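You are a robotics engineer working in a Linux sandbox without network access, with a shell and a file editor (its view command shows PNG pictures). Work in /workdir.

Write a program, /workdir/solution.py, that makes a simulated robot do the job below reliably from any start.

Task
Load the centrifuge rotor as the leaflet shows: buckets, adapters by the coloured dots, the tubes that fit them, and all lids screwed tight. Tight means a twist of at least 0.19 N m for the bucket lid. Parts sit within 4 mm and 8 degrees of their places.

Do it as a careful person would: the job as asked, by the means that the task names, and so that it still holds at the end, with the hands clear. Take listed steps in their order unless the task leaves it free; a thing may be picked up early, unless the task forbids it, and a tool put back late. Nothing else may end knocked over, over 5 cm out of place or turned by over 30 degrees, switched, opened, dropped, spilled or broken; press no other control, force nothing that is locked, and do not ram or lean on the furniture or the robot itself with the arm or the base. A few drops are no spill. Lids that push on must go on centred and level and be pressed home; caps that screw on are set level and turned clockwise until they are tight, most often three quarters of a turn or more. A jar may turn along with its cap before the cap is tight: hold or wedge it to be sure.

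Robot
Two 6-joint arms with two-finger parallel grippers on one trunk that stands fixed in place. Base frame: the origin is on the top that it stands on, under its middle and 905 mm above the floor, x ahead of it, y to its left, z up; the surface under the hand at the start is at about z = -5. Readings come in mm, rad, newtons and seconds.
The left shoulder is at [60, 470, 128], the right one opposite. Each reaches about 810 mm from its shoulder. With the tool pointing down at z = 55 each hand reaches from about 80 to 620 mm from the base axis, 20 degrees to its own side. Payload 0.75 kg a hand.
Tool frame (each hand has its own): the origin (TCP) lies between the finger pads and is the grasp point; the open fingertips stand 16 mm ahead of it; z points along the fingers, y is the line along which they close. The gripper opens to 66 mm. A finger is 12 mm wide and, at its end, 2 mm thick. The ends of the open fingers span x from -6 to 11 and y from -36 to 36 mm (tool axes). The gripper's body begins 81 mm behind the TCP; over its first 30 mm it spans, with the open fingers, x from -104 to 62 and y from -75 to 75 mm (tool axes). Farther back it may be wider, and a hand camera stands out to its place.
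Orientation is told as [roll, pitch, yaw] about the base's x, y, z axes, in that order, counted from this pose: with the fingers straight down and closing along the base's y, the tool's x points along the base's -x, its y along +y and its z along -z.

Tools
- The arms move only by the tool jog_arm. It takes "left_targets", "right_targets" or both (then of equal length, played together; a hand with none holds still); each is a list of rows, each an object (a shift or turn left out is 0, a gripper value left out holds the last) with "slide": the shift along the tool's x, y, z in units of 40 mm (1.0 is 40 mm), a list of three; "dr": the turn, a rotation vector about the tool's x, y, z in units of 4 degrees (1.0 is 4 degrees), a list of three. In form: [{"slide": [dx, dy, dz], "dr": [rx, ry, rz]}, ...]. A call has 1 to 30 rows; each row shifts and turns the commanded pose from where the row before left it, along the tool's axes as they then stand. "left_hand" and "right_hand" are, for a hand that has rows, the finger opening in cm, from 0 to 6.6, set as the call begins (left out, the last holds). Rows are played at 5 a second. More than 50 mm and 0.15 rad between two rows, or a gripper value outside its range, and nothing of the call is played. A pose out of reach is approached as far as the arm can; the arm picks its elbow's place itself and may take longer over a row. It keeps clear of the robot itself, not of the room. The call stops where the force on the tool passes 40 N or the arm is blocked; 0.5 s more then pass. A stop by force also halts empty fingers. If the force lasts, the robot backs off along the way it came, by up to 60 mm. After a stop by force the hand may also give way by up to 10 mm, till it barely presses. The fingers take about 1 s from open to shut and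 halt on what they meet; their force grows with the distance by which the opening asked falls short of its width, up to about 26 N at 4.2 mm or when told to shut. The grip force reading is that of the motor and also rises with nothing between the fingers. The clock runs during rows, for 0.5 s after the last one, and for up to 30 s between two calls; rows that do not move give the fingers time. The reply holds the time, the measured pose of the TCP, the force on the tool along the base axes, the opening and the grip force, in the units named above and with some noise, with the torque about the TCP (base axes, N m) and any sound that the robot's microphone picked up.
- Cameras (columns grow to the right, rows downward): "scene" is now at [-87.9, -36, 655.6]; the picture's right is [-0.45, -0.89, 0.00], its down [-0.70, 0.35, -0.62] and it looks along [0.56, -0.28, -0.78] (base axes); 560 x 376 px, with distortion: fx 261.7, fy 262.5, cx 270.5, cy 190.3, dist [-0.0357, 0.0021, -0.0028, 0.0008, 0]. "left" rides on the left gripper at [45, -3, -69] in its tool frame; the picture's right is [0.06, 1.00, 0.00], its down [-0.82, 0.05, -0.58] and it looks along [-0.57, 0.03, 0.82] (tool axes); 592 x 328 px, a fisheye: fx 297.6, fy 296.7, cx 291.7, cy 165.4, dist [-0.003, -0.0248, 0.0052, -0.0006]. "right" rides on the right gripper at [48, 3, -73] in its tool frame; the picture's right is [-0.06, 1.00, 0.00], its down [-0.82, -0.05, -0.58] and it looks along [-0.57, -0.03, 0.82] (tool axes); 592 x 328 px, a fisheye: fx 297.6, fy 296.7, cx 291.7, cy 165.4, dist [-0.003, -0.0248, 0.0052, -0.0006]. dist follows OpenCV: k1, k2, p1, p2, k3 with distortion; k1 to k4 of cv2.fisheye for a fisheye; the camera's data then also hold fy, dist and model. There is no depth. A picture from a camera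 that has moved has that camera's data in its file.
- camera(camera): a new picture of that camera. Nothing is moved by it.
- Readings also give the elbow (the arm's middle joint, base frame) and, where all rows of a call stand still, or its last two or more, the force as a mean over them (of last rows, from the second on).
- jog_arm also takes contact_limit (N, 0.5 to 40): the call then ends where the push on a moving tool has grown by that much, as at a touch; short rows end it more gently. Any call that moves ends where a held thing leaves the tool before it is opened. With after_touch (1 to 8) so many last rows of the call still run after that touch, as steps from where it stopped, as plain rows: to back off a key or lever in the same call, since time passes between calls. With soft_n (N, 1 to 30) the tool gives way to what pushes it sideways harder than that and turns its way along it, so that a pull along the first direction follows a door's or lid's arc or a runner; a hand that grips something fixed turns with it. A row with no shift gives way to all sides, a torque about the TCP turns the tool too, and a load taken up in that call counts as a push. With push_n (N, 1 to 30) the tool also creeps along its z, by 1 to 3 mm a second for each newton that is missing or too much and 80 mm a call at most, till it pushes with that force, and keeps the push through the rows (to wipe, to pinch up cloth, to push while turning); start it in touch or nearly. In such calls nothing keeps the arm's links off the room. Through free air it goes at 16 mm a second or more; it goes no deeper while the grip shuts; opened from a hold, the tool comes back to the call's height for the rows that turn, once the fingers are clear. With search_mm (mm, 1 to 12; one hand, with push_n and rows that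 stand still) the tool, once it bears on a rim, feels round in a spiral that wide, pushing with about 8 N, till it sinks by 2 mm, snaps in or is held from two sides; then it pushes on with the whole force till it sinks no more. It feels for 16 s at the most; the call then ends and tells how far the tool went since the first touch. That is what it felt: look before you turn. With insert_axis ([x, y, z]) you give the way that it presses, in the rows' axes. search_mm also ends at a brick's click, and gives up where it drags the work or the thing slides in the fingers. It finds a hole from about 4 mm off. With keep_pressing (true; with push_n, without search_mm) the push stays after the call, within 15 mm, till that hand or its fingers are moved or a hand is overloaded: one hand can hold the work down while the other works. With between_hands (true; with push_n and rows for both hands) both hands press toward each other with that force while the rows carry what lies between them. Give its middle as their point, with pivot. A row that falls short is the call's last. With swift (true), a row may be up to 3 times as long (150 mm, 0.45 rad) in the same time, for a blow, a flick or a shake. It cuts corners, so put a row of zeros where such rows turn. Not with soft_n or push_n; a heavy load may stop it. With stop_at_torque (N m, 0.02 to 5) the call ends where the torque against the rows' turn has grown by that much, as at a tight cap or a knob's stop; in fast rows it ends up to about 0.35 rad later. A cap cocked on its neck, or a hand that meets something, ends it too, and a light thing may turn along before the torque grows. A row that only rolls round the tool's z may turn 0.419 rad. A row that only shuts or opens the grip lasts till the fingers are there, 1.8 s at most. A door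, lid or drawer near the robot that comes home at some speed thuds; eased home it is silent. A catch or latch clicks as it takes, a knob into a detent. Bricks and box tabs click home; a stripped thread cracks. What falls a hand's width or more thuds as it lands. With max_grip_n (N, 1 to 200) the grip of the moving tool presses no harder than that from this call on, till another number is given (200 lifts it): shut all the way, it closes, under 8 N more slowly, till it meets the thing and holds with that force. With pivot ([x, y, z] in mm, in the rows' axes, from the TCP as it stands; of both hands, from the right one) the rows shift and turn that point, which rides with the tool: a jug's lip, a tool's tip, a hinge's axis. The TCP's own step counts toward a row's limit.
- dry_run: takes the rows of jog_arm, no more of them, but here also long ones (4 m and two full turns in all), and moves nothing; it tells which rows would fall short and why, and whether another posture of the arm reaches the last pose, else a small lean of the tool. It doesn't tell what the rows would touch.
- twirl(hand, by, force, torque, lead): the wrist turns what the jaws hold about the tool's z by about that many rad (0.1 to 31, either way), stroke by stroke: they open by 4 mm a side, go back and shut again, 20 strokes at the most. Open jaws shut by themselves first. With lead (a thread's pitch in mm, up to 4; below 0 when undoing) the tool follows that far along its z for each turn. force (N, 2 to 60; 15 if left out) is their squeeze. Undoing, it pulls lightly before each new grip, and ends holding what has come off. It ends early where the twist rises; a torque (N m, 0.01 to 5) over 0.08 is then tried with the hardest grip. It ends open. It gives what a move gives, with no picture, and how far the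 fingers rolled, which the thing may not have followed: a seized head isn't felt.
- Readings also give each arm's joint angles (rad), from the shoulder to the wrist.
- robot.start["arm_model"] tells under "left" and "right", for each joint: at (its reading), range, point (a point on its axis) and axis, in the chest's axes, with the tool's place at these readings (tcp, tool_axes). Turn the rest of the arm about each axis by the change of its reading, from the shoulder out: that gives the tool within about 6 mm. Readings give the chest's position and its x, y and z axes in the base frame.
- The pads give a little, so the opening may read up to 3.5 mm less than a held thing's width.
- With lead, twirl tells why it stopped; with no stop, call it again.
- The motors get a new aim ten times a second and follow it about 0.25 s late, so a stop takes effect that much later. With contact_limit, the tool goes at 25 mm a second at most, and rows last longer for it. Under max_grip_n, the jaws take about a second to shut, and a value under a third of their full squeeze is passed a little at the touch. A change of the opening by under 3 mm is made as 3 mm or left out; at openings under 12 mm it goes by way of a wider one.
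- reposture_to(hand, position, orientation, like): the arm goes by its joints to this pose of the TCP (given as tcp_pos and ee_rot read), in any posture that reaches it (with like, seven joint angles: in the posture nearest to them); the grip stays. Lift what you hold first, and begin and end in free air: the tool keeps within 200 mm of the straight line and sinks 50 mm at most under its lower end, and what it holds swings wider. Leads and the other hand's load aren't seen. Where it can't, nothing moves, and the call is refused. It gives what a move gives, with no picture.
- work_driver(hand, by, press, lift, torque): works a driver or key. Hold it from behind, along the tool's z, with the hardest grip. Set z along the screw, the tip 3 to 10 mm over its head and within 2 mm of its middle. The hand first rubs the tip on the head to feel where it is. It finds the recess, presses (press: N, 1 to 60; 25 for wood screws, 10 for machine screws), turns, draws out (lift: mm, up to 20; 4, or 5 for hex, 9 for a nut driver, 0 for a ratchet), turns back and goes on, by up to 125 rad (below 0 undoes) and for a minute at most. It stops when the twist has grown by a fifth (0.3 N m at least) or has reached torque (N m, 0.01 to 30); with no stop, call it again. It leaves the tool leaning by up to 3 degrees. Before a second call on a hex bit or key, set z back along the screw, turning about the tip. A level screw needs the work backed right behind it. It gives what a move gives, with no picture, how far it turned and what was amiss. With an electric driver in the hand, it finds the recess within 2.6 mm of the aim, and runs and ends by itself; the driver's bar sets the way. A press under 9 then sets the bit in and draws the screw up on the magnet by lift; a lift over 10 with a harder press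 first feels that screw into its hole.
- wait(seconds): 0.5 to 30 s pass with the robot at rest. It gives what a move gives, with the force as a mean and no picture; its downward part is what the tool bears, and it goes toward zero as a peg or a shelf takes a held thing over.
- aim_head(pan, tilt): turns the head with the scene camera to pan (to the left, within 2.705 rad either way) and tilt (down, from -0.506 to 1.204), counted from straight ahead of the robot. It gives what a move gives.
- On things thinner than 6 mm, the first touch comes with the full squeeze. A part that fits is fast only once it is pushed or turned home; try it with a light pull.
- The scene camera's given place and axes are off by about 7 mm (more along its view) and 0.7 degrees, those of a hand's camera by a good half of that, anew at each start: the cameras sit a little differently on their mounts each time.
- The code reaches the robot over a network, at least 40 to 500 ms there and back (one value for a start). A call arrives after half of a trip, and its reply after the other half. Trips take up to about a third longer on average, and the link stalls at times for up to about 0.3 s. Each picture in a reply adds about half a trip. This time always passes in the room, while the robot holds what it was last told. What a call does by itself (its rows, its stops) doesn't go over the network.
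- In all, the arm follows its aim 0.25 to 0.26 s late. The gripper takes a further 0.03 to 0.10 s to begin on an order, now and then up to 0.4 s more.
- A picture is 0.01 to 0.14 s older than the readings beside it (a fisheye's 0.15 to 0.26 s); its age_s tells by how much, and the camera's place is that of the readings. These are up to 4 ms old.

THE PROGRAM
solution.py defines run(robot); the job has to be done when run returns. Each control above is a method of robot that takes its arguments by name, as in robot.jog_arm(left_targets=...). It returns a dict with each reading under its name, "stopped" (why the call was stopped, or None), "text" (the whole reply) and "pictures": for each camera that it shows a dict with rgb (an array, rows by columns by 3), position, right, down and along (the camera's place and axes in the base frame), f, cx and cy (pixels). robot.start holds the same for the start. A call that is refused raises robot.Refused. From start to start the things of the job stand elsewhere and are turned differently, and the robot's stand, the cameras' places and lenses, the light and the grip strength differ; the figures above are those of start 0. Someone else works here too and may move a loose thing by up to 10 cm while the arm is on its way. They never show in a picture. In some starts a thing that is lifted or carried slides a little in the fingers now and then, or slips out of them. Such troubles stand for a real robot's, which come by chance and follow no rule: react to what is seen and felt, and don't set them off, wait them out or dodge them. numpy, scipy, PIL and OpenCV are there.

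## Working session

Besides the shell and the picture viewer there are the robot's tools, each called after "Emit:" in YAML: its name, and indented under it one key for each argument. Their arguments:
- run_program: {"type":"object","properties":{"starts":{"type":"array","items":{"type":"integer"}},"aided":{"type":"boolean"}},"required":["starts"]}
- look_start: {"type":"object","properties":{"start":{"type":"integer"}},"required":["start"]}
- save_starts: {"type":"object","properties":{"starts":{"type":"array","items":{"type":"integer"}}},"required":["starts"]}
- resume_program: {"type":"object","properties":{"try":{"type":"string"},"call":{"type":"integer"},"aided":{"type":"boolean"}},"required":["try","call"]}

Start 0 reads:
time: 0.0
left_tcp_pos: [350.9, 54.7, 231.5]
left_ee_rot: [0.012, 0.007, 0.0]
left_wrist_force: [-0.2, 0.5, -1.8]
left_wrist_torque: [-0.03, -0.04, 0.03]
left_grip_width: 65.9
left_grasp_force: 0.0
left_joint angles: [0.96, 0.637, 0.0, 0.604, -0.002, 1.916, 0.958]
left_elbow: [190.1, 285.1, 334.1]
right_tcp_pos: [337.7, -247.4, 233.5]
right_ee_rot: [-0.009, 0.009, 0.0]
right_wrist_force: [0.9, -0.2, -0.6]
right_wrist_torque: [0.02, -0.02, 0.01]
right_grip_width: 65.9
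right_grasp_force: 0.1
right_joint angles: [0.677, -0.003, 0.0, 1.559, -0.002, 1.599, 0.675]
right_elbow: [105.9, -433.0, 428.0]
chest position: [0.1, 0.3, 128.1]
chest axes: [[1.0, 0.0, 0.0], [0.0, 1.0, 0.0], [0.0, 0.0, 1.0]]
head pan, tilt: [-0.464, 0.901]
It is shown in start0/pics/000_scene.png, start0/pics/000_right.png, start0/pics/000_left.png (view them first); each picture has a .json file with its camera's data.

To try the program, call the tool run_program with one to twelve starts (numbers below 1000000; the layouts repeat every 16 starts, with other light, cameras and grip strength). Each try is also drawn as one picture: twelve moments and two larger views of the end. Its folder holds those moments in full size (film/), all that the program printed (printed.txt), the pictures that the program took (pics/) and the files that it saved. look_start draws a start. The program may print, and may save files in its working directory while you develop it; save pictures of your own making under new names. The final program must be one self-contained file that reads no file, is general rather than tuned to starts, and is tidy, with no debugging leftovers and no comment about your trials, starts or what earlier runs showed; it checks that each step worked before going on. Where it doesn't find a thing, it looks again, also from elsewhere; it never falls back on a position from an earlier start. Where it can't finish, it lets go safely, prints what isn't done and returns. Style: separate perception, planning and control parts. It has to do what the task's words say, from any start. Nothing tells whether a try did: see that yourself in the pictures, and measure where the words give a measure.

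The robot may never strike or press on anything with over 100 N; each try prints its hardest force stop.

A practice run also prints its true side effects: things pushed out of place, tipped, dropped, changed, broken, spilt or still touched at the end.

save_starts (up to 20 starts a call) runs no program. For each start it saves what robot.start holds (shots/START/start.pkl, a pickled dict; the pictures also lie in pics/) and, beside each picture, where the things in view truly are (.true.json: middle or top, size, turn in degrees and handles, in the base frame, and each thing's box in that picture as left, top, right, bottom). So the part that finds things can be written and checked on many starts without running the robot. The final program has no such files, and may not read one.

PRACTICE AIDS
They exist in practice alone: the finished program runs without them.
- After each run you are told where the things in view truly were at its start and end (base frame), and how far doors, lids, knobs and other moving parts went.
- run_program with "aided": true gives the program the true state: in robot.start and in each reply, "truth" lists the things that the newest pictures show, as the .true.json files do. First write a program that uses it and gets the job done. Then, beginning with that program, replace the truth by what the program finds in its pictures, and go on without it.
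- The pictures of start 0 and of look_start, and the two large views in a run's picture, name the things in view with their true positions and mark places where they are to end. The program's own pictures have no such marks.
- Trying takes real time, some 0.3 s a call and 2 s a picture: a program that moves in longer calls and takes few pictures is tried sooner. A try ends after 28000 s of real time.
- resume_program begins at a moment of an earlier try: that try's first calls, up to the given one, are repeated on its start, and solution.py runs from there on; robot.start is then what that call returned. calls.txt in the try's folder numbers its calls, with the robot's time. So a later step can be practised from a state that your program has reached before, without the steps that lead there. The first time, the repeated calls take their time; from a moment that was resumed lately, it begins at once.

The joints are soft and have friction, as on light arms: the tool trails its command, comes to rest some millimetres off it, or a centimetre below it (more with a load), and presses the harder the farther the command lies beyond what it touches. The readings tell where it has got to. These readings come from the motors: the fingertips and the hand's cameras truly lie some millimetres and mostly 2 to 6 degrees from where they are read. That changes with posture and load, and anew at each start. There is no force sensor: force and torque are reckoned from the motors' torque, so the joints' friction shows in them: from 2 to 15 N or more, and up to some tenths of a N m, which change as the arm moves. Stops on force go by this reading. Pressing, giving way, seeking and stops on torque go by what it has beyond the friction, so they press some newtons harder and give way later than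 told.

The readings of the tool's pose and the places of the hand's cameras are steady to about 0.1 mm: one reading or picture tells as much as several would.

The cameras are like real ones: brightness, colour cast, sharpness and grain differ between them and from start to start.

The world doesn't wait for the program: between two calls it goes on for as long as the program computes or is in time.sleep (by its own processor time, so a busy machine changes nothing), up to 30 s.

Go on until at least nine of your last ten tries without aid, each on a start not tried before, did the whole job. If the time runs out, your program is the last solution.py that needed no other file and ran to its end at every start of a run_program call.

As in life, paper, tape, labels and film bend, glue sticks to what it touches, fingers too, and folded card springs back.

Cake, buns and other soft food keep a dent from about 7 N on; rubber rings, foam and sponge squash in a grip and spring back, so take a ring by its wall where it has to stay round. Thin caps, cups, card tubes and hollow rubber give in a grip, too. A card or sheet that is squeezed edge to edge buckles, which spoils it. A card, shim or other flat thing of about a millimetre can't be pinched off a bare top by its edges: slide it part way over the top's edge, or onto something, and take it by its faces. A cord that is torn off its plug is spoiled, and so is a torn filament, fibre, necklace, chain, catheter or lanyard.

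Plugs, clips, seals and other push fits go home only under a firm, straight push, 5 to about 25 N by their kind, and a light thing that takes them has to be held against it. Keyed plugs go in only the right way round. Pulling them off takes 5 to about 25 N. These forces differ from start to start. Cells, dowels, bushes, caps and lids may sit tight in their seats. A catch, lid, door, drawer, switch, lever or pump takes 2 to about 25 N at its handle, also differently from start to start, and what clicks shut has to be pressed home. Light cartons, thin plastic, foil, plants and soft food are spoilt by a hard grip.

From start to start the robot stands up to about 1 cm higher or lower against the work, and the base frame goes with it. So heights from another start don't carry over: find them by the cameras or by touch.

```bash
cd /workdir; ls -laR . | head -50; for f in start0/pics/*.json; do echo $f; cat $f; echo; done; nproc; free -g; python3 -c "import cv2,scipy,numpy;print(cv2.__version__,scipy.__version__,numpy.__version__)"
```

```text
.:
total 16
drwxr-xr-x  4 agent agent 4096 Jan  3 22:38 .
drwxr-xr-x 22 root  root  4096 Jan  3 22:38 ..
drwxr-xr-x  2 agent agent 4096 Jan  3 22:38 pics
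drwxr-xr-x  3 agent agent 4096 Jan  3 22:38 start0

./pics:
total 8
drwxr-xr-x 2 agent agent 4096 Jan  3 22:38 .
drwxr-xr-x 4 agent agent 4096 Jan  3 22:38 ..

./start0:
total 12
drwxr-xr-x 3 agent agent 4096 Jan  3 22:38 .
drwxr-xr-x 4 agent agent 4096 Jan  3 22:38 ..
drwxr-xr-x 2 agent agent 4096 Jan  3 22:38 pics

./start0/pics:
total 876
drwxr-xr-x 2 agent agent   4096 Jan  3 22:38 .
drwxr-xr-x 3 agent agent   4096 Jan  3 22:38 ..
-rw-r--r-- 1 agent agent    271 Jan  1  1970 000_left.json
-rw-r--r-- 1 agent agent 252955 Jan  1  1970 000_left.png
-rw-r--r-- 1 agent agent    273 Jan  1  1970 000_right.json
-rw-r--r-- 1 agent agent 293738 Jan  1  1970 000_right.png
-rw-r--r-- 1 agent agent    275 Jan  1  1970 000_scene.json
-rw-r--r-- 1 agent agent 325011 Jan  1  1970 000_scene.png
start0/pics/000_left.json
{"position": [307.2, 51.6, 299.5], "right": [-0.0602, 0.9981, 0.0124], "down": [0.8197, 0.0422, 0.5712], "along": [0.5696, 0.0445, -0.8207], "f": 297.6, "cx": 291.7, "cy": 165.4, "fy": 296.7, "dist": [-0.003, -0.0248, 0.0052, -0.0006], "model": "fisheye", "age_s": 0.222}
start0/pics/000_right.json
{"position": [291.7, -244.2, 307.6], "right": [0.0588, 0.9982, -0.0095], "down": [0.8206, -0.0429, 0.57], "along": [0.5685, -0.0413, -0.8216], "f": 297.6, "cx": 291.7, "cy": 165.4, "fy": 296.7, "dist": [-0.003, -0.0248, 0.0052, -0.0006], "model": "fisheye", "age_s": 0.197}
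start0/pics/000_scene.json
{"position": [-87.9, -36.0, 655.6], "right": [-0.4473, -0.8944, 0.0], "down": [-0.7009, 0.3505, -0.6211], "along": [0.5555, -0.2778, -0.7837], "f": 261.7, "cx": 270.5, "cy": 190.3, "fy": 262.5, "dist": [-0.0357, 0.0021, -0.0028, 0.0008, 0], "model": "radial", "age_s": 0.032}
2
               total        used        free      shared  buff/cache   available
Mem:               3           0           3           0           0           3
Swap:              0           0           0
4.12.0 1.16.1 2.3.5
```

View /workdir/start0/pics/000_scene.png

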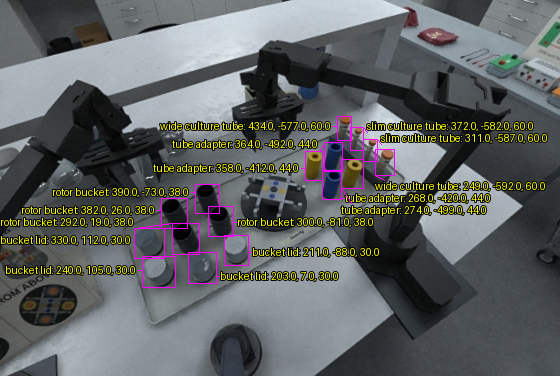

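View /workdir/start0/pics/000_right.png

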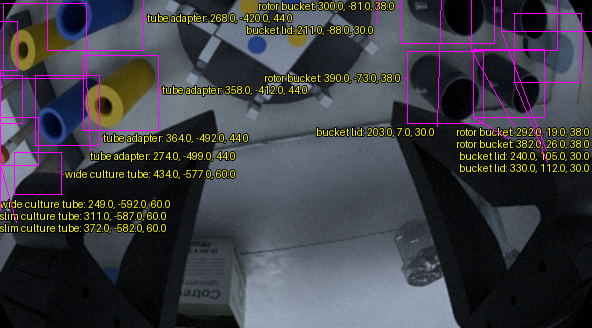

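View /workdir/start0/pics/000_left.png

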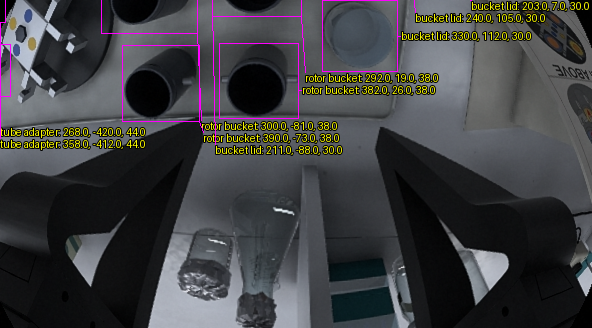

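Emit:
save_starts:
  starts: [0,1,2,3,4,5,6,7,8,9,10,11,12,13,14,15]

```text
shots/0: start.pkl, pics/000_scene.true.json, pics/000_right.true.json, pics/000_left.true.json
shots/1: start.pkl, pics/000_scene.true.json, pics/000_right.true.json, pics/000_left.true.json
shots/2: start.pkl, pics/000_scene.true.json, pics/000_right.true.json, pics/000_left.true.json
shots/3: start.pkl, pics/000_scene.true.json, pics/000_right.true.json, pics/000_left.true.json
shots/4: start.pkl, pics/000_scene.true.json, pics/000_right.true.json, pics/000_left.true.json
shots/5: start.pkl, pics/000_scene.true.json, pics/000_right.true.json, pics/000_left.true.json
shots/6: start.pkl, pics/000_scene.true.json, pics/000_right.true.json, pics/000_left.true.json
shots/7: start.pkl, pics/000_scene.true.json, pics/000_right.true.json, pics/000_left.true.json
shots/8: start.pkl, pics/000_scene.true.json, pics/000_right.true.json, pics/000_left.true.json
start 9: the simulator could not run this start; take another
shots/10: start.pkl, pics/000_scene.true.json, pics/000_right.true.json, pics/000_left.true.json
shots/11: start.pkl, pics/000_scene.true.json, pics/000_right.true.json, pics/000_left.true.json
shots/12: start.pkl, pics/000_scene.true.json, pics/000_right.true.json, pics/000_left.true.json
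shots/13: start.pkl, pics/000_scene.true.json, pics/000_right.true.json, pics/000_left.true.json
shots/14: start.pkl, pics/000_scene.true.json, pics/000_right.true.json, pics/000_left.true.json
shots/15: start.pkl, pics/000_scene.true.json, pics/000_right.true.json, pics/000_left.true.json
```

Emit:
look_start:
  start: 1

```text
time: 0.0
left_tcp_pos: [315.8, 160.9, 227.6]
left_ee_rot: [0.012, 0.009, -0.002]
left_wrist_force: [0.6, 0.1, 0.1]
left_wrist_torque: [-0.05, 0.03, 0.0]
left_grip_width: 66.0
left_grasp_force: 0.1
left_joint angles: [0.88, 0.152, 0.0, 1.379, 0.0, 1.625, 0.878]
left_elbow: [127.0, 388.9, 416.1]
right_tcp_pos: [336.1, -111.9, 257.5]
right_ee_rot: [-0.012, 0.009, 0.002]
right_wrist_force: [-0.5, -0.2, 0.0]
right_wrist_torque: [0.02, -0.03, 0.01]
right_grip_width: 66.0
right_grasp_force: 0.1
right_joint angles: [0.915, 0.37, 0.0, 0.962, 0.002, 1.826, 0.911]
right_elbow: [159.9, -339.9, 385.9]
chest position: [0.1, -0.0, 128.0]
chest axes: [[1.0, -0.0003, 0.0], [0.0003, 1.0, 0.0], [0.0, 0.0, 1.0]]
head pan, tilt: [-0.351, 0.892]
pictures: runs/002_start1/pics/000_scene.png, runs/002_start1/pics/000_right.png, runs/002_start1/pics/000_left.png
```

```bash
cd /workdir; ls shots/0 shots/0/pics; cat shots/0/pics/000_scene.true.json; echo; python3 -c "
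import pickle
d=pickle.load(open('shots/0/start.pkl','rb'))
for k,v in d.items():
    if k=='pictures':
        for c,p in v.items(): print(c,{a:(b if a!='rgb' else b.shape) for a,b in p.items()})
    else: print(k,v)
"
```

```text
shots/0:
pics
start.pkl

shots/0/pics:
000_left.json
000_left.png
000_left.true.json
000_right.json
000_right.png
000_right.true.json
000_scene.json
000_scene.png
000_scene.true.json
{"time_s": 0.0, "things": [{"name": "rotor bucket", "centre": [300.0, -81.0, 38.0], "size": [52.0, 72.0, 78.0], "yaw": 5.0, "tilt": 0, "foot_top_z": [-1.0, 77.0], "box": [208, 206, 233, 236]}, {"name": "tube adapter", "centre": [268.0, -420.0, 44.0], "size": [43.0, 43.0, 90.0], "yaw": -85.0, "tilt": 0, "foot_top_z": [-1.0, 89.0], "box": [322, 170, 341, 199]}, {"name": "wide culture tube", "centre": [249.0, -592.0, 60.0], "size": [34.0, 34.0, 115.0], "yaw": -85.0, "tilt": 0, "foot_top_z": [3.0, 118.0], "box": [375, 149, 394, 175]}, {"name": "rotor bucket", "centre": [292.0, 19.0, 38.0], "size": [52.0, 72.0, 78.0], "yaw": 5.0, "tilt": 0, "foot_top_z": [-1.0, 77.0], "box": [172, 223, 199, 254]}, {"name": "tube adapter", "centre": [358.0, -412.0, 44.0], "size": [43.0, 43.0, 90.0], "yaw": -85.0, "tilt": 0, "foot_top_z": [-1.0, 89.0], "box": [305, 151, 322, 180]}, {"name": "slim culture tube", "centre": [311.0, -587.0, 60.0], "size": [22.0, 22.0, 115.0], "yaw": -85.0, "tilt": 0, "foot_top_z": [3.0, 118.0], "box": [363, 139, 377, 161]}, {"name": "rotor bucket", "centre": [390.0, -73.0, 38.0], "size": [52.0, 72.0, 78.0], "yaw": 5.0, "tilt": 0, "foot_top_z": [-1.0, 77.0], "box": [195, 184, 219, 213]}, {"name": "tube adapter", "centre": [364.0, -492.0, 44.0], "size": [43.0, 43.0, 90.0], "yaw": -85.0, "tilt": 0, "foot_top_z": [-1.0, 89.0], "box": [324, 142, 342, 171]}, {"name":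 "wide culture tube", "centre": [434.0, -577.0, 60.0], "size": [34.0, 34.0, 115.0], "yaw": -85.0, "tilt": 0, "foot_top_z": [3.0, 118.0], "box": [337, 116, 351, 140]}, {"name": "rotor bucket", "centre": [382.0, 26.0, 38.0], "size": [52.0, 72.0, 78.0], "yaw": 5.0, "tilt": 0, "foot_top_z": [-1.0, 77.0], "box": [161, 198, 187, 228]}, {"name": "tube adapter", "centre": [274.0, -499.0, 44.0], "size": [43.0, 43.0, 90.0], "yaw": -85.0, "tilt": 0, "foot_top_z": [-1.0, 89.0], "box": [341, 159, 363, 188]}, {"name": "slim culture tube", "centre": [372.0, -582.0, 60.0], "size": [22.0, 22.0, 115.0], "yaw": -85.0, "tilt": 0, "foot_top_z": [3.0, 118.0], "box": [350, 127, 363, 150]}, {"name": "bucket lid", "centre": [211.0, -88.0, 30.0], "size": [57.0, 57.0, 62.0], "yaw": -85.0, "tilt": 0, "foot_top_z": [-1.0, 61.0], "box": [224, 235, 248, 265]}, {"name": "bucket lid", "centre": [203.0, 7.0, 30.0], "size": [57.0, 57.0, 62.0], "yaw": -85.0, "tilt": 0, "foot_top_z": [-1.0, 61.0], "box": [188, 252, 216, 283]}, {"name": "bucket lid", "centre": [240.0, 105.0, 30.0], "size": [57.0, 57.0, 62.0], "yaw": -85.0, "tilt": 0, "foot_top_z": [-1.0, 61.0], "box": [142, 256, 175, 287]}, {"name": "bucket lid", "centre": [330.0, 112.0, 30.0], "size": [57.0, 57.0, 62.0], "yaw": -85.0, "tilt": 0, "foot_top_z": [-1.0, 61.0], "box": [134, 228, 164, 258]}]}
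stopped None
text time: 0.0
left_tcp_pos: [350.9, 54.7, 231.5]
left_ee_rot: [0.012, 0.007, 0.0]
left_wrist_force: [-0.2, 0.5, -1.8]
left_wrist_torque: [-0.03, -0.04, 0.03]
left_grip_width: 65.9
left_grasp_force: 0.0
left_joint angles: [0.96, 0.637, 0.0, 0.604, -0.002, 1.916, 0.958]
left_elbow: [190.1, 285.1, 334.1]
right_tcp_pos: [337.7, -247.4, 233.5]
right_ee_rot: [-0.009, 0.009, 0.0]
right_wrist_force: [0.9, -0.2, -0.6]
right_wrist_torque: [0.02, -0.02, 0.01]
right_grip_width: 65.9
right_grasp_force: 0.1
right_joint angles: [0.677, -0.003, 0.0, 1.559, -0.002, 1.599, 0.675]
right_elbow: [105.9, -433.0, 428.0]
chest position: [0.1, 0.3, 128.1]
chest axes: [[1.0, 0.0, 0.0], [0.0, 1.0, 0.0], [0.0, 0.0, 1.0]]
head pan, tilt: [-0.464, 0.901]
time 0.0
left_tcp_pos [350.9, 54.7, 231.5]
left_ee_rot [0.012, 0.007, 0.0]
left_wrist_force [-0.2, 0.5, -1.8]
left_wrist_torque [-0.03, -0.04, 0.03]
left_grip_width 65.9
left_grasp_force 0.0
left_joint angles [0.96, 0.637, 0.0, 0.604, -0.002, 1.916, 0.958]
left_elbow [190.1, 285.1, 334.1]
right_tcp_pos [337.7, -247.4, 233.5]
right_ee_rot [-0.009, 0.009, 0.0]
right_wrist_force [0.9, -0.2, -0.6]
right_wrist_torque [0.02, -0.02, 0.01]
right_grip_width 65.9
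right_grasp_force 0.1
right_joint angles [0.677, -0.003, 0.0, 1.559, -0.002, 1.599, 0.675]
right_elbow [105.9, -433.0, 428.0]
chest position [0.1, 0.3, 128.1]
chest axes [[1.0, 0.0, 0.0], [0.0, 1.0, 0.0], [0.0, 0.0, 1.0]]
head pan, tilt [-0.464, 0.901]
scene {'position': array([-87.9, -36. , 655.6]), 'right': array([-0.4473, -0.8944,  0.    ]), 'down': array([-0.7009,  0.3505, -0.6211]), 'along': array([ 0.5555, -0.2778, -0.7837]), 'f': 261.7, 'cx': 270.5, 'cy': 190.3, 'fy': 262.5, 'dist': array([-0.0357,  0.0021, -0.0028,  0.0008,  0.    ]), 'model': 'radial', 'age_s': 0.032, 'rgb': (376, 560, 3)}
right {'position': array([ 291.7, -244.2,  307.6]), 'right': array([ 0.0588,  0.9982, -0.0095]), 'down': array([ 0.8206, -0.0429,  0.57  ]), 'along': array([ 0.5685, -0.0413, -0.8216]), 'f': 297.6, 'cx': 291.7, 'cy': 165.4, 'fy': 296.7, 'dist': array([-0.003 , -0.0248,  0.0052, -0.0006]), 'model': 'fisheye', 'age_s': 0.197, 'rgb': (328, 592, 3)}
left {'position': array([307.2,  51.6, 299.5]), 'right': array([-0.0602,  0.9981,  0.0124]), 'down': array([0.8197, 0.0422, 0.5712]), 'along': array([ 0.5696,  0.0445, -0.8207]), 'f': 297.6, 'cx': 291.7, 'cy': 165.4, 'fy': 296.7, 'dist': array([-0.003 , -0.0248,  0.0052, -0.0006]), 'model': 'fisheye', 'age_s': 0.222, 'rgb': (328, 592, 3)}
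arm_model {'left': {'at': [0.96045, 0.6367, 0.0, 0.60388, -0.00105, 1.91567, 0.95853], 'range': [[-3.05433, 3.05433], [-1.81514, 1.22173], [0.0, 0.0], [0.03491, 3.10669], [-3.05433, 3.05433], [-1.8326, 2.19911], [-3.05433, 3.05433]], 'point': [[60.0, 470.0, -48.0], [60.0, 470.0, 0.0], [60.0, 470.0, 0.0], [189.7, 284.6, 205.8], [298.1, 129.6, 270.7], [352.3, 52.0, 303.1], [351.5, 53.4, 198.4]], 'axis': [[0.0, 0.0, -1.0], [0.8194, 0.5732, 0.0], [0.0, 0.0, 0.0], [0.8194, 0.5732, 0.0], [-0.5422, 0.7752, -0.3242], [0.8192, 0.5735, 0.0011], [0.0076, -0.0126, 0.9999]], 'slides': [False, False, False, False, False, False, False], 'tcp': [350.9, 54.6, 103.4], 'tool_axes': [[-1.0, 0.0008, 0.0068], [0.0008, 0.9999, 0.0126], [-0.0068, 0.0126, -0.9999]]}, 'right': {'at': [0.67666, -0.00384, 0.0, 1.55858, -0.00105, 1.59925, 0.67632], 'range': [[-3.05433, 3.05433], [-1.81514, 1.22173], [0.0, 0.0], [0.03491, 3.10669], [-3.05433, 3.05433], [-1.8326, 2.19911], [-3.05433, 3.05433]], 'point': [[60.0, -470.0, -48.0], [60.0, -470.0, 0.0], [60.0, -470.0, 0.0], [105.5, -433.4, 300.3], [261.4, -308.2, 303.5], [339.4, -245.6, 305.1], [338.5, -246.5, 200.3]], 'axis': [[0.0, 0.0, 1.0], [-0.6262, 0.7797, 0.0], [0.0, 0.0, 0.0], [-0.6262, 0.7797, 0.0], [0.7796, 0.6261, 0.0161], [-0.6261, 0.7797, -0.0011], [-0.0089, -0.0086, -0.9999]], 'slides': [False, False, False, False, False, False, False], 'tcp': [337.7, -247.3, 105.4], 'tool_axes': [[-1.0, 0.0005, 0.0081], [0.0004, 1.0, -0.0086], [-0.0081, -0.0086, -0.9999]]}}
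```

```bash
cd /workdir; mkdir -p tmp; python3 -c "
from PIL import Image
import glob
ids=[0,1,2,3,4,5,6,7,8,10,11,12,13,14,15]
for j in range(0,16,4):
    im=Image.new('RGB',(560*3,376*3))
    for k,i in enumerate(ids[j:j+4]):
        a=Image.open(f'shots/{i}/pics/000_scene.png'); print(a.size)
        im.paste(a.resize((840,564),Image.LANCZOS),((k%2)*840,(k//2)*564))
    im.save(f'tmp/sc{j//4}.png')
"; pip list 2>/dev/null; which gcc g++ cc clang
```

```text
(560, 376)
(560, 376)
(560, 376)
(560, 376)
(560, 376)
(560, 376)
(560, 376)
(560, 376)
(560, 376)
(560, 376)
(560, 376)
(560, 376)
(560, 376)
(560, 376)
(560, 376)which: no gcc in (/usr/local/sbin:/usr/local/bin:/usr/sbin:/usr/bin:/sbin:/bin)
which: no g++ in (/usr/local/sbin:/usr/local/bin:/usr/sbin:/usr/bin:/sbin:/bin)
which: no cc in (/usr/local/sbin:/usr/local/bin:/usr/sbin:/usr/bin:/sbin:/bin)
which: no clang in (/usr/local/sbin:/usr/local/bin:/usr/sbin:/usr/bin:/sbin:/bin)
```

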